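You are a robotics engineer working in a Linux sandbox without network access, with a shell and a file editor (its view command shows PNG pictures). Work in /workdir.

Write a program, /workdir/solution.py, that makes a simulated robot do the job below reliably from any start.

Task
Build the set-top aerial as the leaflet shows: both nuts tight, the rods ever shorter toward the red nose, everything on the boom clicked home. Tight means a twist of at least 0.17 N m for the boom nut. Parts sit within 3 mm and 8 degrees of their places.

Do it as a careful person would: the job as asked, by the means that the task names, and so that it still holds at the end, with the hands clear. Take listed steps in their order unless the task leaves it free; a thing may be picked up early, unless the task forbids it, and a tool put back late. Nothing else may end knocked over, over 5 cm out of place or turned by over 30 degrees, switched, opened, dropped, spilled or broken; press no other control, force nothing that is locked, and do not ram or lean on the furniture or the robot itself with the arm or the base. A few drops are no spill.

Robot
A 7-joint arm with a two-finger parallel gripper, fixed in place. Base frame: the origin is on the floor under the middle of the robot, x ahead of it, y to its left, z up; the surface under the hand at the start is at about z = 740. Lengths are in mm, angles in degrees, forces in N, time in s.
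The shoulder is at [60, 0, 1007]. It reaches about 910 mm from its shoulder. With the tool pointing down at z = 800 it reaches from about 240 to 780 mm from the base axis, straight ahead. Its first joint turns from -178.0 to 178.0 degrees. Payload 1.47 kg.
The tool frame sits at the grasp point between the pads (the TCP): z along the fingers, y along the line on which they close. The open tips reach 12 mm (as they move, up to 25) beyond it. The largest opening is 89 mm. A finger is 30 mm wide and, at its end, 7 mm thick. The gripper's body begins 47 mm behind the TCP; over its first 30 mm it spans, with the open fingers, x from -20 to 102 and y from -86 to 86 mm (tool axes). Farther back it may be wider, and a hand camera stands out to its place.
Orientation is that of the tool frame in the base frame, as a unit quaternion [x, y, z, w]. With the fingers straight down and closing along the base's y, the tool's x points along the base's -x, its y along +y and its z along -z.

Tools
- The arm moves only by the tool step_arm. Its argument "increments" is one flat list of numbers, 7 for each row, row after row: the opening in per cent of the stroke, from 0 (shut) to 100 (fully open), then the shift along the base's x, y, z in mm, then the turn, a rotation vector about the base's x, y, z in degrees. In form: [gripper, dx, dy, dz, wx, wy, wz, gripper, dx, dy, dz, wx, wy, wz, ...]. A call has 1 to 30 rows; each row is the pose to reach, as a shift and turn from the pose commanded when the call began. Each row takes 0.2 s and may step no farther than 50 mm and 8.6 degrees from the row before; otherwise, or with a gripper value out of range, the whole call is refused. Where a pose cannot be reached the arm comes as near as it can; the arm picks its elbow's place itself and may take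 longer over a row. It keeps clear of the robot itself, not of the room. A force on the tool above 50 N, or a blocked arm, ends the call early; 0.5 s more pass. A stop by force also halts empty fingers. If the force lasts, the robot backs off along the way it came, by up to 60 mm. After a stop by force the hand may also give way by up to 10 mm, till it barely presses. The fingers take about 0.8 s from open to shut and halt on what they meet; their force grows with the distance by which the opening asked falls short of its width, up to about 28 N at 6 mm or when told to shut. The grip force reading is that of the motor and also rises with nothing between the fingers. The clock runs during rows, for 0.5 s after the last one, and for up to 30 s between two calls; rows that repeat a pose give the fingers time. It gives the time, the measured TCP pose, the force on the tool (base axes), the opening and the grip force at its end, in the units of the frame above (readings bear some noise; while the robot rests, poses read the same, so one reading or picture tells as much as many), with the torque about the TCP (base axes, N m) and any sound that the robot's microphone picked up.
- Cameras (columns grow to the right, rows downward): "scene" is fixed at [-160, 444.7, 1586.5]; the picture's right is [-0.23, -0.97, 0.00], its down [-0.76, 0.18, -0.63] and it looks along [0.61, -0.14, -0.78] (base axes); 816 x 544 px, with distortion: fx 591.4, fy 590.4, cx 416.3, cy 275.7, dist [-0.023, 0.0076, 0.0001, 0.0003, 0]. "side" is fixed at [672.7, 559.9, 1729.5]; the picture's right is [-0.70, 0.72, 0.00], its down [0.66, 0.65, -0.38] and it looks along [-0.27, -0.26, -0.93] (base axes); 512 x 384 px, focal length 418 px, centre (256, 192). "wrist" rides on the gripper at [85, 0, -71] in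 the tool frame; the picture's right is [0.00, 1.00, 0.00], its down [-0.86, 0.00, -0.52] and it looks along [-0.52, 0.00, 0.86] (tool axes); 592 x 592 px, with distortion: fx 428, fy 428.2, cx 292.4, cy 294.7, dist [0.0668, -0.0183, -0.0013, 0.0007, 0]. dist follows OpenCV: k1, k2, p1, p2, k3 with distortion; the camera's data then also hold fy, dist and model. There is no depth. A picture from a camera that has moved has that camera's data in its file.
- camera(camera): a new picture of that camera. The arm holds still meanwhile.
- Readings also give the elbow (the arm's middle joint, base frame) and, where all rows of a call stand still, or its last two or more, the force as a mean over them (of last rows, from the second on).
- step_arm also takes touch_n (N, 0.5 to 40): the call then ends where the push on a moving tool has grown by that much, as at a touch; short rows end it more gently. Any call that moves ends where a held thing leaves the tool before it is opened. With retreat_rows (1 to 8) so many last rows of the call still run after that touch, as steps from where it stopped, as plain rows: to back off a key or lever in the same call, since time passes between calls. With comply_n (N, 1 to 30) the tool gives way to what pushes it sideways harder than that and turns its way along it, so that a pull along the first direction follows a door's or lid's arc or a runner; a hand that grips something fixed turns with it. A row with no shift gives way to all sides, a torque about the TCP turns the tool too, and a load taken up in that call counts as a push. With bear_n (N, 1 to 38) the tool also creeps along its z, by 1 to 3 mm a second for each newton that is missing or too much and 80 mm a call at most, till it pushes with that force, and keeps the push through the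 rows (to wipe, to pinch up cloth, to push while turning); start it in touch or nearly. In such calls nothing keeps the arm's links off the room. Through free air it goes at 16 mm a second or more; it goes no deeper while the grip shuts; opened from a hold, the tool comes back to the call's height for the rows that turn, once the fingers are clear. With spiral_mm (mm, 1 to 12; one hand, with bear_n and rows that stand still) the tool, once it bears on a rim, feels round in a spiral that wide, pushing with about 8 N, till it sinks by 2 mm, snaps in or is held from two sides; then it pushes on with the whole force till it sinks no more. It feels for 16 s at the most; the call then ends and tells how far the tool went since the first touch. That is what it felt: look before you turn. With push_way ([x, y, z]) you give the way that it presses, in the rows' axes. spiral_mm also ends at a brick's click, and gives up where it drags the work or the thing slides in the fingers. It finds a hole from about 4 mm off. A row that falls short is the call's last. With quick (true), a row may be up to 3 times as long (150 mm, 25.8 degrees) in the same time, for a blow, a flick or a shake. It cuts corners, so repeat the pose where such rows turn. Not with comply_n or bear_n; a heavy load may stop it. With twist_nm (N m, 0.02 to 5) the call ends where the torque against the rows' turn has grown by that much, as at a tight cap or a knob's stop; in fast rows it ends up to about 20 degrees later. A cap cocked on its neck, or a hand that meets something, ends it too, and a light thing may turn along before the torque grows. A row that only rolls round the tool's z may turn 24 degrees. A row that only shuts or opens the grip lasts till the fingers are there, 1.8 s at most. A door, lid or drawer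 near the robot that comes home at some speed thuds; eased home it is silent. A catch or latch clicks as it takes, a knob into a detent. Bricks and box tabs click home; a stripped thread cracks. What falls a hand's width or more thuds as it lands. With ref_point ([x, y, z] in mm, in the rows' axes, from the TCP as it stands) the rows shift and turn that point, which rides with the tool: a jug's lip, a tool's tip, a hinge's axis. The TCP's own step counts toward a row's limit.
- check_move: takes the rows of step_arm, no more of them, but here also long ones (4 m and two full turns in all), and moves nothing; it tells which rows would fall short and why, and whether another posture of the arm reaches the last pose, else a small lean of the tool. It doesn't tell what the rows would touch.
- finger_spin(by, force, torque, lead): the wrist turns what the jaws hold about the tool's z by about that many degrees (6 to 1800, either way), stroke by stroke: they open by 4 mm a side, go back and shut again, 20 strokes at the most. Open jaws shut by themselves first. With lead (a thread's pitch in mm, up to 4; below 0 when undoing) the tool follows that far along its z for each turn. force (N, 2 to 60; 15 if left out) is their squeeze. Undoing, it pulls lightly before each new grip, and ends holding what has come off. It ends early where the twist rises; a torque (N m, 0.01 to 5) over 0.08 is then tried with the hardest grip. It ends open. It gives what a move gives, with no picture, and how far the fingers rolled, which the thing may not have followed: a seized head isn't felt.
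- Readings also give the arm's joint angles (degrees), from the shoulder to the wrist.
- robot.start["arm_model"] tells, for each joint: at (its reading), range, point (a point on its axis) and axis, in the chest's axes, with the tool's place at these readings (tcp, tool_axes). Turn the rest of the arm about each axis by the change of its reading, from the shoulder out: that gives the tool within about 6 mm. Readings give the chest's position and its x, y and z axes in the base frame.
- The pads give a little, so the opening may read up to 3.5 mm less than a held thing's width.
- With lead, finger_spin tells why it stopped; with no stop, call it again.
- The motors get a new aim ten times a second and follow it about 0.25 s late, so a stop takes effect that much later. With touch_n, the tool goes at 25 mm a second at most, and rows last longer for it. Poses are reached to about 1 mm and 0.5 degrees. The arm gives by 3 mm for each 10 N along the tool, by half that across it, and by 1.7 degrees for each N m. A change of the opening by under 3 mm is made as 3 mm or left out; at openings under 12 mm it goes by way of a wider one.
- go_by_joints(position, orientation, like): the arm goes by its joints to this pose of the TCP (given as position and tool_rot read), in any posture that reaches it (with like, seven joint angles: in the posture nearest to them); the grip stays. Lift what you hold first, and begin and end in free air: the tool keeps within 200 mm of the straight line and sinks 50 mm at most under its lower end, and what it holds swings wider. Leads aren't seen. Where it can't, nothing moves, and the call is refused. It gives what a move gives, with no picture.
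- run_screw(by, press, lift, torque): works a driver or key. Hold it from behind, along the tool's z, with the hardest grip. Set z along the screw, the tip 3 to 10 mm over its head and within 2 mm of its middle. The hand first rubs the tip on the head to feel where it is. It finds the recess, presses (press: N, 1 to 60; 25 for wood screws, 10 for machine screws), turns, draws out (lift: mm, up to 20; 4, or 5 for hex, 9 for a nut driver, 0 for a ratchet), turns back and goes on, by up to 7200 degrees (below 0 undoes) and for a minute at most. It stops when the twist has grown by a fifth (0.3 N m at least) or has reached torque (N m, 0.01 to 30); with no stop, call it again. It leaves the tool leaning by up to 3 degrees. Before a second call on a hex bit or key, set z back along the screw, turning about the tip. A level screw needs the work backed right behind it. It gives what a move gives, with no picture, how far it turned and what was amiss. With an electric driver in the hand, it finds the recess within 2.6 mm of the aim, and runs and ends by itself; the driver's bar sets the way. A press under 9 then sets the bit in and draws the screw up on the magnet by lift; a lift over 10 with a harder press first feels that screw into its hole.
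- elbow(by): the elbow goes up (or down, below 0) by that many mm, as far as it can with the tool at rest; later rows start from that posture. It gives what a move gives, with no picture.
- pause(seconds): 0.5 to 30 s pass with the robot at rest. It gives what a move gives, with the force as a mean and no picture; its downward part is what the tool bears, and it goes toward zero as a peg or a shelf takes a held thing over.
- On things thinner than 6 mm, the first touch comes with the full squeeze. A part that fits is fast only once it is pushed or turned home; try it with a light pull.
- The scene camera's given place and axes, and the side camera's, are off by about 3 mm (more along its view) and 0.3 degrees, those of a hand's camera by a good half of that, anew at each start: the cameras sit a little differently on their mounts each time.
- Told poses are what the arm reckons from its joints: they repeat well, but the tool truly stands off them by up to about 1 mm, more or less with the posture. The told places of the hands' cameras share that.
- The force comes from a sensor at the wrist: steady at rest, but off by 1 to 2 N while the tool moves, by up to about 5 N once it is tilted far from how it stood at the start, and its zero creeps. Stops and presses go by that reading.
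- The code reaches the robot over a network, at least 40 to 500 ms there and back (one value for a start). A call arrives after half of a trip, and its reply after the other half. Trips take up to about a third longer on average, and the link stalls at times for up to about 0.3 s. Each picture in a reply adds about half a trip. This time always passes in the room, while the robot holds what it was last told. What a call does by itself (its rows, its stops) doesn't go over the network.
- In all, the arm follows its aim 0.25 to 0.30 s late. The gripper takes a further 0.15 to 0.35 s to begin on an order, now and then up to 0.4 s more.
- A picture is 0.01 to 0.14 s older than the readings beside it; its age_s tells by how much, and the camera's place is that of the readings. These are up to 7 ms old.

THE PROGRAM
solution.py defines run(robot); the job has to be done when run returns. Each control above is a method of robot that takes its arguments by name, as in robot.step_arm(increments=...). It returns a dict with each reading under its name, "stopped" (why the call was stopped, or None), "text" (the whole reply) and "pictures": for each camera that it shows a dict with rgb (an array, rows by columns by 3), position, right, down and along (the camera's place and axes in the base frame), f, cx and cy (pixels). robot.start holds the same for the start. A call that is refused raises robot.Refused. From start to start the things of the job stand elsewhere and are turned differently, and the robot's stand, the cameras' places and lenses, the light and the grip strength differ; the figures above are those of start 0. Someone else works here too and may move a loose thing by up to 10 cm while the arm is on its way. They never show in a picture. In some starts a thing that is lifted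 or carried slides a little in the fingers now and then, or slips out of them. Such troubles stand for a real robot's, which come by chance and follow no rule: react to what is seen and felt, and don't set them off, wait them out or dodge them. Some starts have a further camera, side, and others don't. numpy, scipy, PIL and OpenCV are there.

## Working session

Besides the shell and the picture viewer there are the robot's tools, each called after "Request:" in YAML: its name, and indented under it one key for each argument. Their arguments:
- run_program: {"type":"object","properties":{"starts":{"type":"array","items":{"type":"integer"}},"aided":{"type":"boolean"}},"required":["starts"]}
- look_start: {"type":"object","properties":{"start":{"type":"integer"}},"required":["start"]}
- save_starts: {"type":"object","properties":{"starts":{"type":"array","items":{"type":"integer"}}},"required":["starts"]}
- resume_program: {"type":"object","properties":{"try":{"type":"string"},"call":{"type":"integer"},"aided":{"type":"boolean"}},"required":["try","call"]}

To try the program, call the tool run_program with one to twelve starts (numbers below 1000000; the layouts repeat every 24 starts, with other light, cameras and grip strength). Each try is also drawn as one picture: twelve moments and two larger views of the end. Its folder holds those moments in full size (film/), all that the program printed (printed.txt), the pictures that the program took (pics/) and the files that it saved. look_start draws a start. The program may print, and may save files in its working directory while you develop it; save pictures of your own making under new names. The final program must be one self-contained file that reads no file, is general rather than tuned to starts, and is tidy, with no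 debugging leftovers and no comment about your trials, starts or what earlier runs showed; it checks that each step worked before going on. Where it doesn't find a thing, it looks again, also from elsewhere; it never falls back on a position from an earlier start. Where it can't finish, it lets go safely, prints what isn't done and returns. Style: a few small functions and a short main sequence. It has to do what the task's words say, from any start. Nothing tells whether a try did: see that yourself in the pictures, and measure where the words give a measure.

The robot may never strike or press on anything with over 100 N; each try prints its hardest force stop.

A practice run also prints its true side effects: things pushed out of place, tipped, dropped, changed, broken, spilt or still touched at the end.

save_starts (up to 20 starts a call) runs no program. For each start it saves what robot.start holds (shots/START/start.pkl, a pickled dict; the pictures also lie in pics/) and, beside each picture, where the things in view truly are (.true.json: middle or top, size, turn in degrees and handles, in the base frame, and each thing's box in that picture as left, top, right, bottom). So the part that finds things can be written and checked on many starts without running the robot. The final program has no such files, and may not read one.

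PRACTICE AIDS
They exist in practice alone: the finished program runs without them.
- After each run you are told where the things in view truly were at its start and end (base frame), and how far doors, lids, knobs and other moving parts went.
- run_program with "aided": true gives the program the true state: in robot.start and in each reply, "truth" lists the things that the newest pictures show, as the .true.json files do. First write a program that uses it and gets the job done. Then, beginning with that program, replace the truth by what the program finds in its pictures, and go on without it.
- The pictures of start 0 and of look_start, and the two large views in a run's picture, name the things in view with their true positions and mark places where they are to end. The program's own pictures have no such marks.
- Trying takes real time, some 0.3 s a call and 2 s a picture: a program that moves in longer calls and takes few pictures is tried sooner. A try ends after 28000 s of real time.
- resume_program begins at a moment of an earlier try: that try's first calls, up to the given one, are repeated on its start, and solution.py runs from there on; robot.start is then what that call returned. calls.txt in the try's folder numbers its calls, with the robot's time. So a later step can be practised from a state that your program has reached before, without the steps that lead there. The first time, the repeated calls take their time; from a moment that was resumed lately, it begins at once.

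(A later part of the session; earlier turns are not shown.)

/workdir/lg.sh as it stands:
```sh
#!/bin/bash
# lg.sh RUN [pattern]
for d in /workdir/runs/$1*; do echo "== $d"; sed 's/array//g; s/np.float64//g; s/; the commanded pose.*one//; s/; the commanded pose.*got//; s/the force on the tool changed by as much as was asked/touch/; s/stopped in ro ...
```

Request:
run_program:
  starts: [101,102,103,104,105,106,107,122]
  aided: true

```text
start 101: the program ran to its end; ended at 1208 s after 401 calls; force stops 0; side effects: none; picture: runs/027_start101/film.png
truly, at the start (base frame, mm): aerial boom middle [402.0, 329.0, 763.0], turned -45.0 degrees; boom pillar middle [367.0, 543.0, 768.0], turned -131.0 degrees; boom pillar middle [428.0, 225.0, 760.0], turned 155.0 degrees; boom nut middle [509.0, 311.0, 754.0], turned -45.0 degrees; boom nut middle [551.0, 269.0, 754.0], turned -45.0 degrees; aerial rod middle [682.0, 244.0, 760.0], turned -45.0 degrees; aerial rod middle [311.0, 555.0, 757.0], turned -44.0 degrees; aerial rod middle [736.0, 191.0, 760.0], turned -45.0 degrees; aerial rod middle [288.0, 639.0, 760.0], turned -45.0 degrees; aerial rod middle [655.0, 271.0, 760.0], turned -45.0 degrees; aerial rod middle [220.0, 678.0, 753.0], turned 135.0 degrees; aerial rod middle [314.0, 612.0, 760.0], turned -45.0 degrees; aerial rod middle [709.0, 217.0, 760.0], turned -45.0 degrees; twin-rod reflector middle [541.0, 534.0, 779.0], turned 45.0 degrees; terminal box middle [411.0, 381.0, 760.0], turned -135.0 degrees; terminal box lid middle [468.0, 352.0, 755.0], turned -45.0 degrees
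truly, at the end (base frame, mm): aerial boom middle [464.0, 386.0, 758.0], turned -46.0 degrees; boom pillar middle [584.0, 356.0, 782.0], turned 164.0 degrees; boom pillar middle [427.0, 514.0, 782.0], turned 106.0 degrees; boom nut middle [369.0, 420.0, 754.0], turned -93.0 degrees; boom nut middle [540.0, 216.0, 754.0], turned -90.0 degrees; aerial rod middle [682.0, 244.0, 760.0], turned -45.0 degrees; aerial rod middle [160.0, 551.0, 760.0], turned -139.0 degrees; aerial rod middle [736.0, 191.0, 760.0], turned -45.0 degrees; aerial rod middle [288.0, 639.0, 760.0], turned -45.0 degrees; aerial rod middle [335.0, 369.0, 760.0], turned 15.0 degrees; aerial rod middle [219.0, 678.0, 753.0], turned 135.0 degrees; aerial rod middle [314.0, 612.0, 760.0], turned -45.0 degrees; aerial rod middle [709.0, 217.0, 760.0], turned -45.0 degrees; twin-rod reflector middle [541.0, 534.0, 779.0], turned 45.0 degrees; terminal box middle [392.0, 362.0, 764.0], turned 135.0 degrees; terminal box lid middle [446.0, 311.0, 755.0], turned 165.0 degrees
Stopped, since the boom could not be mounted. Not mounted: boom, nut, nut, box, lid, reflector, rod 260, rod 240, rod 220, rod 200, rod 180, rod 160, rod 140, rod 120.

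start 102: the program ran to its end; ended at 1170 s after 506 calls; force stops 0; side effects: none; picture: runs/027_start102/film.png
truly, at the start (base frame, mm): aerial boom middle [296.0, 294.0, 763.0], turned -45.0 degrees; boom pillar middle [136.0, 441.0, 768.0], turned -108.0 degrees; boom pillar middle [253.0, 423.0, 768.0], turned -117.0 degrees; boom nut middle [494.0, 223.0, 754.0], turned 115.0 degrees; boom nut middle [477.0, 168.0, 754.0], turned -70.0 degrees; aerial rod middle [576.0, 209.0, 760.0], turned -45.0 degrees; aerial rod middle [235.0, 550.0, 760.0], turned -45.0 degrees; aerial rod middle [630.0, 155.0, 760.0], turned -45.0 degrees; aerial rod middle [181.0, 603.0, 760.0], turned -45.0 degrees; aerial rod middle [298.0, 234.0, 757.0], turned -135.0 degrees; aerial rod middle [155.0, 630.0, 760.0], turned -45.0 degrees; aerial rod middle [208.0, 576.0, 760.0], turned -45.0 degrees; aerial rod middle [603.0, 182.0, 760.0], turned -45.0 degrees; twin-rod reflector middle [435.0, 499.0, 779.0], turned 45.0 degrees; terminal box middle [322.0, 357.0, 764.0], turned -45.0 degrees; terminal box lid middle [373.0, 306.0, 755.0], turned -54.0 degrees
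truly, at the end (base frame, mm): aerial boom middle [402.0, 397.0, 809.0], turned -45.0 degrees; boom pillar middle [478.0, 321.0, 782.0], turned 153.0 degrees; boom pillar middle [322.0, 478.0, 782.0], turned -153.0 degrees; boom nut middle [321.0, 478.0, 822.0], turned 172.0 degrees; boom nut middle [478.0, 321.0, 822.0], turned -29.0 degrees; aerial rod middle [343.0, 456.0, 818.0], turned -45.0 degrees; aerial rod middle [366.0, 434.0, 818.0], turned -45.0 degrees; aerial rod middle [388.0, 411.0, 818.0], turned 135.0 degrees; aerial rod middle [411.0, 388.0, 818.0], turned 135.0 degrees; aerial rod middle [433.0, 366.0, 818.0], turned 135.0 degrees; aerial rod middle [456.0, 343.0, 818.0], turned 135.0 degrees; aerial rod middle [501.0, 298.0, 818.0], turned 135.0 degrees; aerial rod middle [524.0, 275.0, 818.0], turned 135.0 degrees; twin-rod reflector middle [276.0, 523.0, 837.0], turned -45.0 degrees; terminal box middle [299.0, 500.0, 822.0], turned 135.0 degrees; terminal box lid middle [299.0, 500.0, 839.0], turned -45.0 degrees
The aerial is built.

start 103: the program ran to its end; ended at 1393 s after 531 calls; force stops 0; side effects: none; picture: runs/027_start103/film.png
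truly, at the start (base frame, mm): aerial boom middle [296.0, 364.0, 763.0], turned -45.0 degrees; boom pillar middle [247.0, 549.0, 768.0], turned -106.0 degrees; boom pillar middle [312.0, 621.0, 768.0], turned 165.0 degrees; boom nut middle [560.0, 410.0, 754.0], turned 98.0 degrees; boom nut middle [448.0, 276.0, 754.0], turned 145.0 degrees; aerial rod middle [576.0, 280.0, 760.0], turned -45.0 degrees; aerial rod middle [175.0, 561.0, 757.0], turned 131.0 degrees; aerial rod middle [630.0, 226.0, 760.0], turned -45.0 degrees; aerial rod middle [181.0, 674.0, 760.0], turned -45.0 degrees; aerial rod middle [549.0, 306.0, 760.0], turned -45.0 degrees; aerial rod middle [155.0, 701.0, 760.0], turned -45.0 degrees; aerial rod middle [208.0, 647.0, 760.0], turned -45.0 degrees; aerial rod middle [603.0, 253.0, 760.0], turned -45.0 degrees; twin-rod reflector middle [452.0, 547.0, 779.0], turned 50.0 degrees; terminal box middle [213.0, 382.0, 758.0], turned 167.0 degrees; terminal box lid middle [418.0, 342.0, 755.0], turned -10.0 degrees
truly, at the end (base frame, mm): aerial boom middle [401.0, 469.0, 809.0], turned -45.0 degrees; boom pillar middle [322.0, 550.0, 782.0], turned -165.0 degrees; boom pillar middle [478.0, 392.0, 782.0], turned 64.0 degrees; boom nut middle [321.0, 549.0, 822.0], turned -176.0 degrees; boom nut middle [478.0, 392.0, 822.0], turned -149.0 degrees; aerial rod middle [342.0, 527.0, 818.0], turned -44.0 degrees; aerial rod middle [365.0, 505.0, 818.0], turned -45.0 degrees; aerial rod middle [388.0, 482.0, 818.0], turned -45.0 degrees; aerial rod middle [410.0, 460.0, 818.0], turned 135.0 degrees; aerial rod middle [433.0, 437.0, 818.0], turned -44.0 degrees; aerial rod middle [456.0, 414.0, 818.0], turned -45.0 degrees; aerial rod middle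 [501.0, 369.0, 818.0], turned -45.0 degrees; aerial rod middle [524.0, 347.0, 818.0], turned -45.0 degrees; twin-rod reflector middle [275.0, 593.0, 837.0], turned -43.0 degrees; terminal box middle [298.0, 571.0, 822.0], turned 136.0 degrees; terminal box lid middle [298.0, 571.0, 839.0], turned 136.0 degrees
The aerial is built.

start 104: the program ran to its end; ended at 1518 s after 624 calls; force stops 0; side effects: none; picture: runs/027_start104/film.png
truly, at the start (base frame, mm): aerial boom middle [261.0, 400.0, 763.0], turned -45.0 degrees; boom pillar middle [45.0, 716.0, 760.0], turned 93.0 degrees; boom pillar middle [226.0, 629.0, 768.0], turned 85.0 degrees; boom nut middle [397.0, 335.0, 754.0], turned 127.0 degrees; boom nut middle [495.0, 400.0, 754.0], turned -37.0 degrees; aerial rod middle [541.0, 315.0, 760.0], turned -45.0 degrees; aerial rod middle [200.0, 655.0, 760.0], turned -45.0 degrees; aerial rod middle [595.0, 261.0, 760.0], turned -45.0 degrees; aerial rod middle [146.0, 709.0, 760.0], turned -45.0 degrees; aerial rod middle [514.0, 342.0, 760.0], turned -45.0 degrees; aerial rod middle [130.0, 797.0, 753.0], turned 139.0 degrees; aerial rod middle [173.0, 682.0, 760.0], turned -45.0 degrees; aerial rod middle [568.0, 288.0, 760.0], turned -45.0 degrees; twin-rod reflector middle [400.0, 605.0, 779.0], turned 45.0 degrees; terminal box middle [236.0, 519.0, 760.0], turned 77.0 degrees; terminal box lid middle [293.0, 429.0, 755.0], turned -161.0 degrees
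truly, at the end (base frame, mm): aerial boom middle [366.0, 504.0, 809.0], turned -45.0 degrees; boom pillar middle [443.0, 428.0, 782.0], turned 46.0 degrees; boom pillar middle [286.0, 585.0, 782.0], turned 45.0 degrees; boom nut middle [286.0, 585.0, 822.0], turned 173.0 degrees; boom nut middle [443.0, 428.0, 822.0], turned 15.0 degrees; aerial rod middle [307.0, 563.0, 818.0], turned -45.0 degrees; aerial rod middle [330.0, 541.0, 818.0], turned -45.0 degrees; aerial rod middle [352.0, 518.0, 818.0], turned -45.0 degrees; aerial rod middle [375.0, 495.0, 818.0], turned -45.0 degrees; aerial rod middle [398.0, 473.0, 818.0], turned -45.0 degrees; aerial rod middle [420.0, 450.0, 818.0], turned 135.0 degrees; aerial rod middle [465.0, 405.0, 818.0], turned -45.0 degrees; aerial rod middle [488.0, 382.0, 818.0], turned -45.0 degrees; twin-rod reflector middle [241.0, 630.0, 837.0], turned -45.0 degrees; terminal box middle [264.0, 607.0, 822.0], turned 135.0 degrees; terminal box lid middle [264.0, 607.0, 839.0], turned 135.0 degrees
The aerial is built.

start 105: the program ran to its end; ended at 1181 s after 579 calls; force stops 0; side effects: none; picture: runs/027_start105/film.png
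truly, at the start (base frame, mm): aerial boom middle [261.0, 400.0, 763.0], turned -45.0 degrees; boom pillar middle [121.0, 490.0, 768.0], turned 22.0 degrees; boom pillar middle [310.0, 276.0, 760.0], turned 162.0 degrees; boom nut middle [575.0, 455.0, 754.0], turned -13.0 degrees; boom nut middle [496.0, 386.0, 754.0], turned 103.0 degrees; aerial rod middle [541.0, 315.0, 760.0], turned -45.0 degrees; aerial rod middle [200.0, 656.0, 760.0], turned -45.0 degrees; aerial rod middle [595.0, 261.0, 760.0], turned -45.0 degrees; aerial rod middle [146.0, 709.0, 760.0], turned -45.0 degrees; aerial rod middle [514.0, 342.0, 760.0], turned -45.0 degrees; aerial rod middle [119.0, 736.0, 760.0], turned -45.0 degrees; aerial rod middle [173.0, 682.0, 760.0], turned -45.0 degrees; aerial rod middle [568.0, 288.0, 760.0], turned -45.0 degrees; twin-rod reflector middle [399.0, 605.0, 779.0], turned 45.0 degrees; terminal box middle [188.0, 569.0, 760.0], turned -64.0 degrees; terminal box lid middle [327.0, 423.0, 755.0], turned -45.0 degrees
truly, at the end (base frame, mm): aerial boom middle [366.0, 504.0, 809.0], turned -45.0 degrees; boom pillar middle [286.0, 584.0, 782.0], turned -121.0 degrees; boom pillar middle [443.0, 427.0, 782.0], turned 77.0 degrees; boom nut middle [442.0, 427.0, 822.0], turned 73.0 degrees; boom nut middle [286.0, 584.0, 822.0], turned 176.0 degrees; aerial rod middle [307.0, 563.0, 818.0], turned -45.0 degrees; aerial rod middle [330.0, 540.0, 818.0], turned -45.0 degrees; aerial rod middle [352.0, 517.0, 818.0], turned -46.0 degrees; aerial rod middle [375.0, 494.0, 818.0], turned -45.0 degrees; aerial rod middle [397.0, 472.0, 818.0], turned -45.0 degrees; aerial rod middle [420.0, 449.0, 818.0], turned -45.0 degrees; aerial rod middle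 [465.0, 403.0, 818.0], turned -45.0 degrees; aerial rod middle [487.0, 380.0, 818.0], turned -45.0 degrees; twin-rod reflector middle [241.0, 630.0, 837.0], turned -45.0 degrees; terminal box middle [264.0, 607.0, 822.0], turned 135.0 degrees; terminal box lid middle [264.0, 607.0, 839.0], turned -46.0 degrees
The aerial is built.

start 106: the program ran to its end; ended at 1590 s after 741 calls; force stops 0; side effects: none; picture: runs/027_start106/film.png
truly, at the start (base frame, mm): aerial boom middle [332.0, 329.0, 763.0], turned -45.0 degrees; boom pillar middle [280.0, 522.0, 768.0], turned 81.0 degrees; boom pillar middle [254.0, 470.0, 768.0], turned 180.0 degrees; boom nut middle [551.0, 303.0, 754.0], turned -62.0 degrees; boom nut middle [617.0, 359.0, 754.0], turned -143.0 degrees; aerial rod middle [612.0, 244.0, 760.0], turned -45.0 degrees; aerial rod middle [271.0, 585.0, 760.0], turned -45.0 degrees; aerial rod middle [665.0, 190.0, 760.0], turned -45.0 degrees; aerial rod middle [217.0, 639.0, 760.0], turned -45.0 degrees; aerial rod middle [585.0, 271.0, 760.0], turned -45.0 degrees; aerial rod middle [214.0, 691.0, 757.0], turned -44.0 degrees; aerial rod middle [217.0, 585.0, 757.0], turned -43.0 degrees; aerial rod middle [638.0, 217.0, 760.0], turned -45.0 degrees; twin-rod reflector middle [470.0, 534.0, 779.0], turned 45.0 degrees; terminal box middle [329.0, 259.0, 755.0], turned -135.0 degrees; terminal box lid middle [428.0, 295.0, 755.0], turned 88.0 degrees
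truly, at the end (base frame, mm): aerial boom middle [435.0, 435.0, 809.0], turned -45.0 degrees; boom pillar middle [512.0, 357.0, 782.0], turned 68.0 degrees; boom pillar middle [356.0, 515.0, 782.0], turned 178.0 degrees; boom nut middle [356.0, 514.0, 822.0], turned 4.0 degrees; boom nut middle [513.0, 357.0, 822.0], turned -166.0 degrees; aerial rod middle [377.0, 494.0, 818.0], turned -45.0 degrees; aerial rod middle [399.0, 471.0, 818.0], turned -45.0 degrees; aerial rod middle [422.0, 449.0, 818.0], turned 135.0 degrees; aerial rod middle [445.0, 426.0, 818.0], turned 134.0 degrees; aerial rod middle [467.0, 403.0, 818.0], turned 135.0 degrees; aerial rod middle [490.0, 381.0, 818.0], turned 135.0 degrees; aerial rod middle [535.0, 335.0, 818.0], turned 135.0 degrees; aerial rod middle [558.0, 313.0, 818.0], turned -45.0 degrees; twin-rod reflector middle [310.0, 560.0, 837.0], turned 136.0 degrees; terminal box middle [333.0, 538.0, 822.0], turned 135.0 degrees; terminal box lid middle [333.0, 538.0, 839.0], turned -45.0 degrees
The aerial is built.

start 107: the program ran to its end; ended at 1377 s after 574 calls; force stops 0; side effects: none; picture: runs/027_start107/film.png
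truly, at the start (base frame, mm): aerial boom middle [332.0, 258.0, 763.0], turned -45.0 degrees; boom pillar middle [271.0, 378.0, 768.0], turned -154.0 degrees; boom pillar middle [276.0, 257.0, 768.0], turned -143.0 degrees; boom nut middle [477.0, 176.0, 754.0], turned -67.0 degrees; boom nut middle [628.0, 315.0, 754.0], turned 62.0 degrees; aerial rod middle [612.0, 173.0, 760.0], turned -45.0 degrees; aerial rod middle [271.0, 514.0, 760.0], turned -45.0 degrees; aerial rod middle [665.0, 120.0, 760.0], turned -45.0 degrees; aerial rod middle [217.0, 568.0, 760.0], turned -45.0 degrees; aerial rod middle [585.0, 200.0, 760.0], turned -45.0 degrees; aerial rod middle [132.0, 538.0, 757.0], turned -49.0 degrees; aerial rod middle [244.0, 541.0, 760.0], turned -45.0 degrees; aerial rod middle [638.0, 147.0, 760.0], turned -45.0 degrees; twin-rod reflector middle [470.0, 463.0, 779.0], turned 45.0 degrees; terminal box middle [325.0, 501.0, 760.0], turned -165.0 degrees; terminal box lid middle [361.0, 296.0, 755.0], turned 168.0 degrees
truly, at the end (base frame, mm): aerial boom middle [437.0, 361.0, 809.0], turned -45.0 degrees; boom pillar middle [514.0, 285.0, 782.0], turned -173.0 degrees; boom pillar middle [358.0, 443.0, 782.0], turned -140.0 degrees; boom nut middle [513.0, 285.0, 822.0], turned -14.0 degrees; boom nut middle [357.0, 443.0, 822.0], turned 123.0 degrees; aerial rod middle [379.0, 420.0, 818.0], turned 135.0 degrees; aerial rod middle [401.0, 398.0, 818.0], turned -45.0 degrees; aerial rod middle [424.0, 375.0, 818.0], turned 135.0 degrees; aerial rod middle [446.0, 352.0, 818.0], turned 135.0 degrees; aerial rod middle [469.0, 329.0, 818.0], turned -45.0 degrees; aerial rod middle [491.0, 307.0, 818.0], turned -45.0 degrees; aerial rod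 middle [536.0, 261.0, 818.0], turned -45.0 degrees; aerial rod middle [559.0, 239.0, 818.0], turned 135.0 degrees; twin-rod reflector middle [312.0, 487.0, 837.0], turned -45.0 degrees; terminal box middle [335.0, 464.0, 822.0], turned 135.0 degrees; terminal box lid middle [335.0, 464.0, 839.0], turned 135.0 degrees
The aerial is built.

start 122: the program ran to its end; ended at 1441 s after 651 calls; force stops 0; side effects: ae rod6 on the floor; picture: runs/027_start122/film.png
truly, at the start (base frame, mm): aerial boom middle [402.0, 400.0, 763.0], turned -45.0 degrees; boom pillar middle [348.0, 516.0, 768.0], turned -71.0 degrees; boom pillar middle [431.0, 294.0, 760.0], turned 179.0 degrees; boom nut middle [483.0, 386.0, 754.0], turned -138.0 degrees; boom nut middle [582.0, 345.0, 754.0], turned -12.0 degrees; aerial rod middle [682.0, 315.0, 760.0], turned -45.0 degrees; aerial rod middle [341.0, 656.0, 760.0], turned -45.0 degrees; aerial rod middle [736.0, 261.0, 760.0], turned -45.0 degrees; aerial rod middle [288.0, 709.0, 760.0], turned -45.0 degrees; aerial rod middle [655.0, 342.0, 760.0], turned -45.0 degrees; aerial rod middle [261.0, 736.0, 760.0], turned -45.0 degrees; aerial rod middle [314.0, 682.0, 760.0], turned -45.0 degrees; aerial rod middle [709.0, 288.0, 760.0], turned -45.0 degrees; twin-rod reflector middle [542.0, 578.0, 779.0], turned -136.0 degrees; terminal box middle [428.0, 463.0, 764.0], turned -45.0 degrees; terminal box lid middle [452.0, 415.0, 755.0], turned -48.0 degrees
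truly, at the end (base frame, mm): aerial boom middle [505.0, 503.0, 809.0], turned -46.0 degrees; boom pillar middle [426.0, 584.0, 782.0], turned -120.0 degrees; boom pillar middle [582.0, 425.0, 782.0], turned 151.0 degrees; boom nut middle [582.0, 425.0, 822.0], turned -91.0 degrees; boom nut middle [426.0, 584.0, 822.0], turned 86.0 degrees; aerial rod middle [447.0, 562.0, 818.0], turned -46.0 degrees; aerial rod middle [469.0, 539.0, 818.0], turned -46.0 degrees; aerial rod middle [492.0, 516.0, 818.0], turned 134.0 degrees; aerial rod middle [514.0, 493.0, 818.0], turned -46.0 degrees; aerial rod middle [536.0, 471.0, 818.0], turned -46.0 degrees; aerial rod middle [559.0, 448.0, 818.0], turned 134.0 degrees; aerial rod middle [-7.0, 362.0, 9.0], turned -50.0 degrees; aerial rod middle [709.0, 288.0, 760.0], turned -45.0 degrees; twin-rod reflector middle [381.0, 629.0, 837.0], turned 135.0 degrees; terminal box middle [403.0, 606.0, 822.0], turned -46.0 degrees; terminal box lid middle [403.0, 606.0, 839.0], turned 134.0 degrees
Stopped, since the rod 140 is nowhere to be seen. Not mounted: rod 140, rod 120.
```

```bash
cd /workdir; ./lg.sh 027_start101 "." 170 | grep -vE "sight|hold |miss|lowered" | head -120
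```

```text
== /workdir/runs/027_start101
[0|0] board 931 134.75
[13|7] board 2171 135.25
[52|26] board 2683 135.25
[52|26] he [0.31 1.18 -4.53] [0.16 -0.11 -0.05]
[52|26] detect foot 0.56 True u1 v27 z7 tilt0
[52|26] detect boom 0.84 True u-2 v-122 z15 tilt0
[52|26] detect reflector 0.61 True u-44 v122 z20 tilt0
[52|26] detect rod 260 0.55 True u262 v16 z18 tilt0
[52|26] detect rod 240 0.54 True u-218 v-25 z9 tilt90
[52|26] detect rod 220 0.55 True u338 v16 z18 tilt0
[52|26] detect rod 200 0.53 True u-298 v18 z18 tilt0
[52|26] detect rod 180 0.57 True u224 v16 z18 tilt0
[52|26] detect rod 160 0.48 True u-368 v-2 z7 tilt180
[52|26] detect rod 140 0.55 True u-261 v18 z18 tilt0
[52|26] detect rod 120 0.57 True u300 v16 z18 tilt0
[52|26] detect box 0.6 True u-29 v-70 z12 tilt90
[52|26] detect lid 0.85 True u33 v-59 z10 tilt0
[52|26] detect nut 0.76 True u91 v-59 z8 tilt0
[52|26] detect nut 0.74 True u151 v-59 z8 tilt0
[52|26] detect pillar 0.77 True u94 v-178 z12 tilt0
[52|26] detect pillar 0.72 True u-174 v6 z20 tilt0
[89|29] board -0.29090833947009287
[154|56] detect rod 240 0.57 True u-216 v-25 z9 tilt90
[154|56] detect rod 160 0.5 False u-368 v-2 z6 tilt71
[154|56] detect box 0.55 True u-28 v-70 z12 tilt90
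he [0.16 -0.34 -3.1 ] [0.05 -0.11 0.01] top 747.7090916605299 [360. 163.] 806
[169|62] gripped pillar 18.8 20 [-0.4 0.3 -0.4]
[187|73] spiral row 5: it sank and bears again, or is held from two sides [-0.4, -0.5, -67.7]
[188|74] home pillar [-0.79 -0.22 0.69]
[192|77] done pillar 0
[202|85] gripped pillar 18.5 20 [-0.1 0.2 -0.3]
[221|95] spiral row 5: it sank and bears again, or is held from two sides [-0.4, -0.6, -67.2]
[222|96] home pillar [-0.69 0.53 0.38]
[226|99] done pillar 0
[238|106] gripped boom 20.0 20 [0.1 0.4 -0.4]
[241|108] SETBACK boom it did not come away freely row 5: the held thing left the tool
[268|123] detect boom 0.66 True u-2 v-123 z15 tilt0
[281|130] gripped boom 20.0 20 [0.4 -0. -0.2]
[286|134] SETBACK boom the hand was stopped on its way row 7: the held thing left the tool
[314|149] detect boom 0.54 False u-2 v-36 z12 tilt101
[314|149] no way boom u-2 v-36 z12 tilt101
[314|149] rearrange lid u32 v-62 z10 tilt0 > 0 lean 0 0 ((24.0), (37.0)) [0. 11. 29.] [46. -105. 748.]
[342|155] gripped lid 24.0 24.0 [0.8 0.3 0.3]
[355|162] set down lid [0.1 0. -0.4] row 4: touch
[358|164] no way boom u-2 v-36 z12 tilt101
[358|164] rearrange nut u151 v-59 z8 tilt0 > 0 lean 0 0 ((25.0), (38.0)) [-8. -8. 27.] [178. -105. 748.]
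[392|172] gripped nut 23.2 25.0 [0.4 0.2 -0.3]
[400|178] set down nut [0.5 -0.3 0.1] row 4: touch
[404|180] no way boom u-2 v-36 z12 tilt101
[404|180] rearrange nut u91 v-60 z8 tilt0 > 0 lean 0 0 ((25.0), (38.0)) [-8. -8. 27.] [-86. -81. 748.]
[433|187] gripped nut 23.5 25.0 [-0.1 0.2 -0.2]
[443|193] set down nut [-0.1 0.5 -0.4] row 4: touch
[446|195] no way boom u-2 v-36 z12 tilt101
[446|195] rearrange box u-29 v-70 z12 tilt90 > 0 lean 30 60 ((33.6), (46.6)) [-29. -0. 29.] [-26. -105. 748.]
[475|202] gripped box 34.0 33.6 [0.5 0.1 0.5]
[489|211] set down box [-0.6 0.5 -0.2] row 4: touch
[492|213] no way boom u-2 v-36 z12 tilt101
[492|213] rearrange rod 240 u-216 v-25 z9 tilt90 > 15 lean 20 55 (6.8, 13.8) [-22. 34. 26.] [-326. -134. 750.]
[525|220] gripped rod 240 6.8 6.8 [0.5 -0.2 -0.2]
[537|226] set down rod 240 [0.2 -0.5 -0.2] row 4: touch
[560|236] detect rod 240 0.66 True u-326 v-135 z18 tilt0
[560|236] no way boom u-2 v-36 z12 tilt101
[560|236] shove boom u-2 v-36 z12 tilt101 lean 0 0 [6. -0. 0.]
[595|241] shoved None
[614|250] detect boom 0.44 False u2 v-35 z12 tilt112
[614|250] no way boom u2 v-35 z12 tilt112
[614|250] rearrange rod 180 u223 v16 z18 tilt0 > 0 lean 0 0 ((17.6), (24.6)) [0. 0. 46.] [-74. -141. 748.]
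[644|256] gripped rod 180 18.0 17.6 [-0. 0.2 0.1]
[654|262] set down rod 180 [-0. -0.1 0.4] row 4: touch
[658|264] no way boom u2 v-35 z12 tilt112
[695|274] detect boom 0.44 False u3 v-35 z12 tilt112
[695|274] no way boom u3 v-35 z12 tilt112
[734|283] detect boom 0.44 False u3 v-35 z12 tilt110
[734|283] no way boom u3 v-35 z12 tilt110
[771|292] detect boom 0.42 False u2 v-35 z12 tilt112
[771|292] no way boom u2 v-35 z12 tilt112
[811|303] detect boom 0.43 False u2 v-35 z12 tilt111
[811|303] no way boom u2 v-35 z12 tilt111
[848|312] detect boom 0.42 False u2 v-35 z12 tilt110
[848|312] no way boom u2 v-35 z12 tilt110
[887|321] detect boom 0.46 False u2 v-35 z12 tilt110
[887|321] no way boom u2 v-35 z12 tilt110
[926|332] detect boom 0.43 False u2 v-35 z12 tilt111
[926|332] no way boom u2 v-35 z12 tilt111
[967|343] detect boom 0.43 False u3 v-34 z12 tilt112
[967|343] no way boom u3 v-34 z12 tilt112
[1008|354] detect boom 0.42 False u2 v-35 z12 tilt111
[1008|354] no way boom u2 v-35 z12 tilt111
[1050|365] detect boom 0.42 False u2 v-35 z12 tilt110
[1050|365] no way boom u2 v-35 z12 tilt110
[1090|374] detect boom 0.42 False u2 v-35 z12 tilt111
[1090|374] no way boom u2 v-35 z12 tilt111
[1130|383] detect boom 0.43 False u2 v-35 z12 tilt112
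[1130|383] no way boom u2 v-35 z12 tilt112
[1170|392] detect boom 0.43 False u2 v-35 z12 tilt112
[1170|392] no way boom u2 v-35 z12 tilt112
[1208|401] detect boom 0.44 False u3 v-35 z12 tilt113
[1208|401] no way boom u3 v-35 z12 tilt113
real 1013.6722643375397
```

```bash
cd /workdir && ./lg.sh 027_start122 "." 200 | tail -32; ./lg.sh 027_start10[2-7] "SETBACK|no way|secure|trail|pop|Trace|detect.*NONE|shove" 110
```

```text
[1160|498] pressed True [-0.6 -0.7 11.9] [535.2 468.9 848.8]
[1161|499] home rod 180 [0.1 0.27 0.5 ]
[1164|502] sight rod 180 0.82 [0.56 0.3 0.97] [-0.2 -0.02 0.17]
[1164|502] done rod 180 8
[1164|502] rearrange rod 160 u-337 v19 z18 tilt0 > 0 lean 15 15 ((17.6), (30.6)) [0. 4. 33.] [-254. -117. 748.]
[1175|508] sight rod 160 0.82 [-1.35 -1.16 -0. ] [-0. 0. 0.02]
[1180|511] gripped rod 160 17.9 17.6 [0.2 0.1 0.2]
[1194|517] set down rod 160 [0.3 0.1 -0.1] row 4: touch
[1202|523] sight rod 160 0.75 [-0.01 -3.37 0. ] [-0. -0. -0.03]
[1208|526] gripped rod 160 17.9 18 [-0.4 0.2 0.1]
[1216|532] hold rod 160 firm (0.65, ([0.53, -0.32, -0.17]), ([0. , -0.1, -0. ])) (0.66, ([0.68, -0.31, -0.45]), ([0., 0., -0.]))
[1216|532] sight boom 0.71 [0.11 0.47 0.01] [-0. 0. 0.05]
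[1218|533] miss [0.89 0.19 0. 0.16 -0.02 -0. ]
[1221|535] lowered 1.0 [0.3 0.13] [0.2 0.1 1.7]
 <540 step_arm> snap [557.9, 447.2, 849.5] [-3.8, -2.5, 18.0] [-0.29, 0.06, 0.02] 17.9 
[1226|540] pressed True [-3.6 -2.6 17.5] [557.9 447.2 849.5]
[1228|541] home rod 160 [0.3 -0.01 0.15]
[1231|544] sight rod 160 0.77 [0.21 -0.32 0.24] [-0.21 0.15 0.05]
[1231|544] done rod 160 9
[1231|544] rearrange rod 140 u-260 v18 z18 tilt0 > 0 lean 15 15 ((17.6), (30.6)) [0. 6. 39.] [-254. -105. 748.]
[1242|550] sight rod 140 0.81 [0.24 -0.11 0. ] [0. -0. 0.07]
[1247|553] gripped rod 140 17.9 17.6 [0.2 -0.1 0. ]
[1269|563] set down rod 140 [0.9 0.3 -0.1] row 5: touch
[1282|570] sight rod 140 0.85 [-1.39 -1.37 0. ] [-0. -0. -0.19]
[1287|573] gripped rod 140 17.9 18 [-1.3 -0.1 0.6]
[1292|577] SETBACK rod 140 the hand was stopped on its way row 5: the held thing left the tool
 <578 step_arm> thud [342.9, 532.8, 921.6] [-0.09, 0.48, 0.58] [-0.05, -0.03, 0.0] 0.0 
[1319|590] detect rod 140 0.02 True NONE
[1370|617] detect rod 140 0.11 False NONE
[1390|629] detect rod 140 0.09 False NONE
[1441|651] detect rod 140 0.08 False NONE
real 1046.8687331676483
== /workdir/runs/027_start102
[594|160] SETBACK box the box is not where it should be None
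== /workdir/runs/027_start103
[1030|333] SETBACK rod 240 the fingers met something None
== /workdir/runs/027_start104
[714|192] SETBACK box the box is not where it should be None
== /workdir/runs/027_start105
[744|254] SETBACK lid the hand was stopped on its way row 3: the held thing left the tool
[1092|514] SETBACK rod 140 it did not come away freely row 5: the held thing left the tool
== /workdir/runs/027_start106
[248|111] SETBACK boom the hand was stopped on its way row 2: the held thing left the tool
[1441|652] SETBACK rod 140 the hand was stopped on its way row 14: the held thing left the tool
== /workdir/runs/027_start107
[1087|419] SETBACK rod 180 the fingers missed it None
[1160|458] SETBACK rod 160 the hand was stopped on its way row 1: the held thing left the tool
```

```bash
cd /workdir && sed -n 560,592p runs/027_start122/calls.txt | cut -c1-330; cat pm.py; ls runs/027_start122/film runs/027_start101/film
```

```text
560 1261.6 s step_arm
561 1266.3 s step_arm
562 1267.5 s step_arm
563 1269.1 s step_arm
564 1271.0 s step_arm
565 1272.5 s step_arm
566 1273.7 s step_arm
567 1278.4 s step_arm
568 1280.6 s step_arm
569 1281.7 s step_arm
570 1281.8 s camera
571 1283.3 s step_arm
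572 1285.0 s step_arm
573 1286.6 s step_arm
574 1287.7 s step_arm
575 1289.3 s step_arm
576 1290.5 s step_arm
577 1292.2 s step_arm
578 1293.7 s step_arm
579 1295.2 s step_arm
580 1296.6 s step_arm
581 1298.1 s step_arm
582 1299.9 s step_arm
583 1301.5 s step_arm
584 1304.6 s step_arm
585 1304.7 s camera
586 1309.4 s step_arm
587 1314.1 s step_arm
588 1314.2 s camera
589 1318.9 s step_arm
590 1319.0 s camera
591 1324.2 s step_arm
592 1325.7 s step_arm
import sys,glob,re
from PIL import Image, ImageDraw
import numpy as np
def picmap(run):
    calls=[int(l.split()[0]) for l in open(run+'/calls.txt') if l.strip().endswith('camera')]
    pics=[f for f in sorted(glob.glob(run+'/pics/*wrist.png'),key=lambda f:int(f.split('/')[-1].split('_')[0]))]
    pics=pics[1:]
    return dict(zip(calls[len(calls)-len(pics):],pics))
if __name__=='__main__':
    run=glob.glob(f'/workdir/runs/{sys.argv[1]}*')[0]; m=picmap(run); cs=[int(a) for a in sys.argv[2:]]
    size=592 if len(cs)<=3 else 480 if len(cs)<=6 else 380; cols=min(len(cs),3 if len(cs)<=6 else 4)
    W=Image.new('RGB',(size*cols,size*((len(cs)+cols-1)//cols)))
    for i,c in enumerate(cs):
        c=min(m,key=lambda k:abs(k-c)); a=Image.open(m[c]).convert('RGB').resize((size,size),Image.LANCZOS)
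        a=Image.fromarray((255*(np.array(a)/255.)**0.7).astype('uint8')); ImageDraw.Draw(a).text((3,3),str(c),fill=(255,255,0)); W.paste(a,(i%cols*size,i//cols*size))
    W.save('/workdir/v/p.png')
runs/027_start101/film:
00_0s.png
01_34s.png
02_105s.png
03_140s.png
04_187s.png
05_234s.png
06_336s.png
07_425s.png
08_550s.png
09_718s.png
10_1032s.png
11_1208s.png

runs/027_start122/film:
00_0s.png
01_31s.png
02_91s.png
03_134s.png
04_180s.png
05_224s.png
06_341s.png
07_489s.png
08_708s.png
09_970s.png
10_1194s.png
11_1441s.png
```

View /workdir/runs/027_start122/film.png

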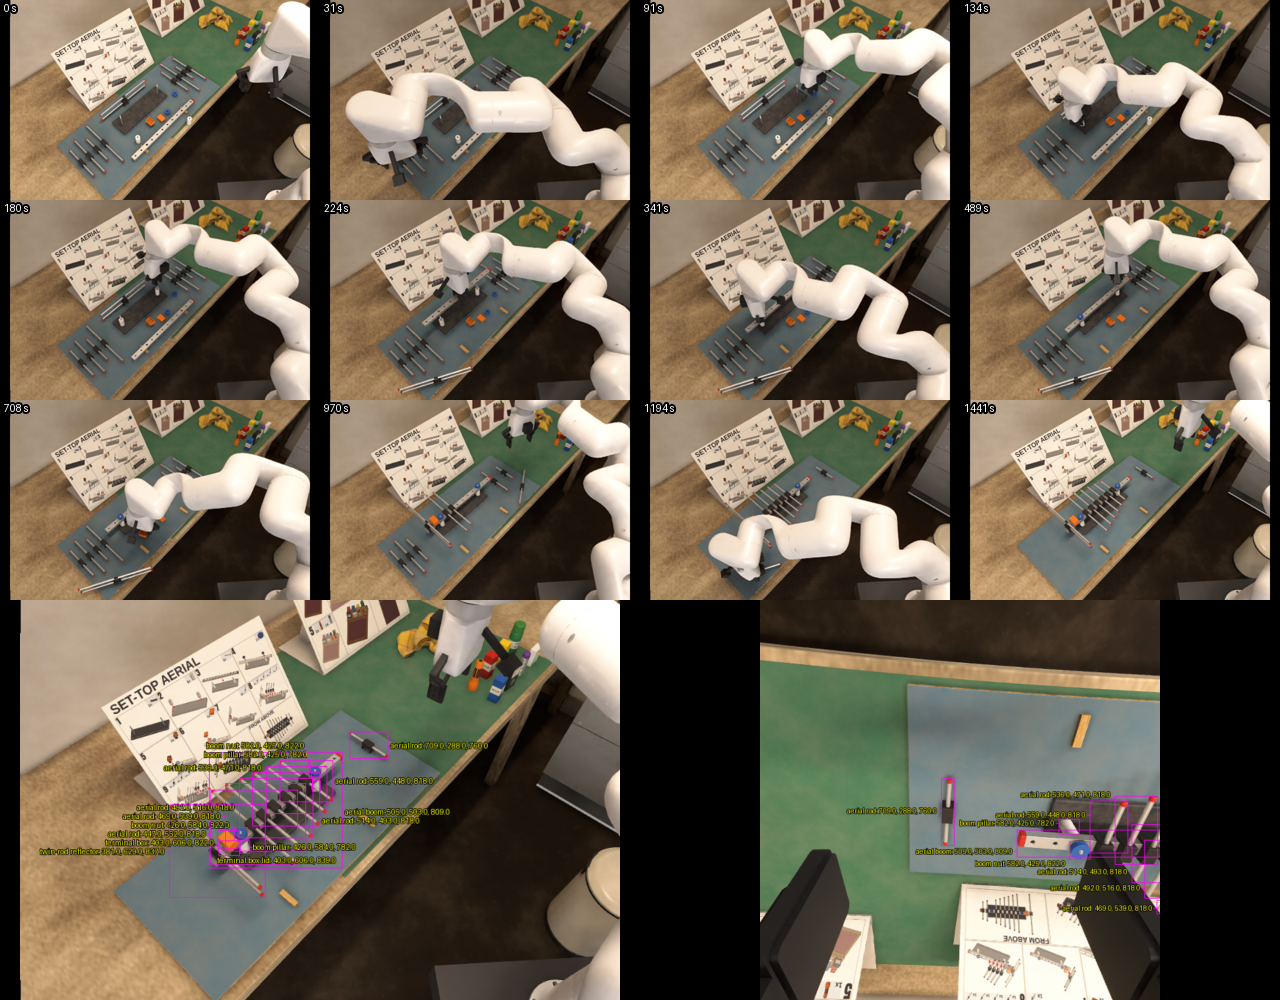

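```bash
cd /workdir && python3 pm.py 027_start101 139 143 147 245 248 250 && for r in 018 019 020 024 025 027; do for d in runs/${r}_*; do awk -v d=$(basename $d) '/gripped/{g=$0} /left the tool|slipped out/ && /SETBACK/{s=$0; sub(/the hand was stopped on its way/,"way",s); sub(/the held thing left.*/,"",s); sub(/it did not come away freely/,"lift",s); w=1; next} w&&/thud/{t=$4" "$5" "$6} w&&/detect/{print d, s, "|", t, "|", $3,$4,$5,$6,$7,$8,$9,$10,$11; w=0; t=""}' $d/log.txt; done; done | cut -c1-150
```

```text
018_start59 [257|114] SETBACK boom lift stopped in row 5:  |  | boom 0.72 True u-4 v-122 z15 tilt0  
018_start75 [984|350] SETBACK reflector way stopped in row 2:  |  | reflector 0.71 True u-41 v128 z20 tilt0  
019_start75 [1018|399] SETBACK rod 220 way stopped in row 6:  |  | rod 220 0.53 False u244 v105 z10 tilt85 
019_start75 [1282|528] SETBACK rod 180 way stopped in row 20:  | [463.1, 231.9, 965.8] | rod 180 0 False NONE    
020_start75 [840|275] SETBACK lid way stopped in row 4:  |  | lid 0.9 True u23 v-46 z10 tilt0  
020_start75 [1022|390] SETBACK rod 240 way stopped in row 4:  |  | rod 240 0 False NONE    
020_start75 [1329|526] SETBACK rod 220 way stopped in row 3:  |  | rod 220 0.5 False u376 v8 z1 tilt175 
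020_start79 [1014|402] SETBACK rod 200 way stopped in row 3:  |  | rod 200 0.74 True u-297 v17 z18 tilt0 
020_start85 [822|293] SETBACK rod 260 way stopped in row 4:  |  | rod 260 0 False NONE    
020_start87 [146|54] SETBACK pillar way stopped in row 2:  |  | pillar 0.78 True u-198 v57 z10 tilt90  
020_start87 [336|142] SETBACK pillar it slipped out of the fingers stopped in row 13:  |  | pillar 0.75 True u-172 v-58 z20 tilt0  
025_start75 [914|348] SETBACK rod 260 way stopped in row 3:  |  | rod 260 0.59 True u231 v16 z7 tilt180 
025_start75 [1214|500] SETBACK rod 220 way stopped in row 4:  |  | rod 220 0.01 True NONE    
025_start85 [676|201] SETBACK box way stopped in row 4:  |  | box 0.23 False NONE     
025_start87 [1053|406] SETBACK rod 200 way stopped in row 5:  |  | rod 200 0.0 True NONE    
025_start96 [1045|423] SETBACK rod 180 lift stopped in row 1:  |  | rod 180 0.64 True u226 v28 z9 tilt90 
027_start101 [241|108] SETBACK boom lift stopped in row 5:  |  | boom 0.66 True u-2 v-123 z15 tilt0  
027_start101 [286|134] SETBACK boom way stopped in row 7:  |  | boom 0.54 False u-2 v-36 z12 tilt101  
027_start105 [744|254] SETBACK lid way stopped in row 3:  |  | lid 0.88 True u6 v-49 z10 tilt0  
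027_start105 [1092|514] SETBACK rod 140 lift stopped in row 5:  |  | rod 140 0.66 True u-262 v14 z18 tilt0 
027_start106 [248|111] SETBACK boom way stopped in row 2:  |  | nut 0.51 False u146 v-0 z12 tilt177  
027_start106 [1441|652] SETBACK rod 140 way stopped in row 14:  |  | rod 140 0.61 True u174 v-17 z9 tilt90 
027_start107 [1160|458] SETBACK rod 160 way stopped in row 1:  |  | rod 160 0.65 True u-332 v-66 z9 tilt90 
027_start122 [1292|577] SETBACK rod 140 way stopped in row 5:  | [342.9, 532.8, 921.6] | rod 140 0.02 True NONE    awk: fatal: cannot open file `runs/024_start87/log.txt' for reading: No such file or directory
```

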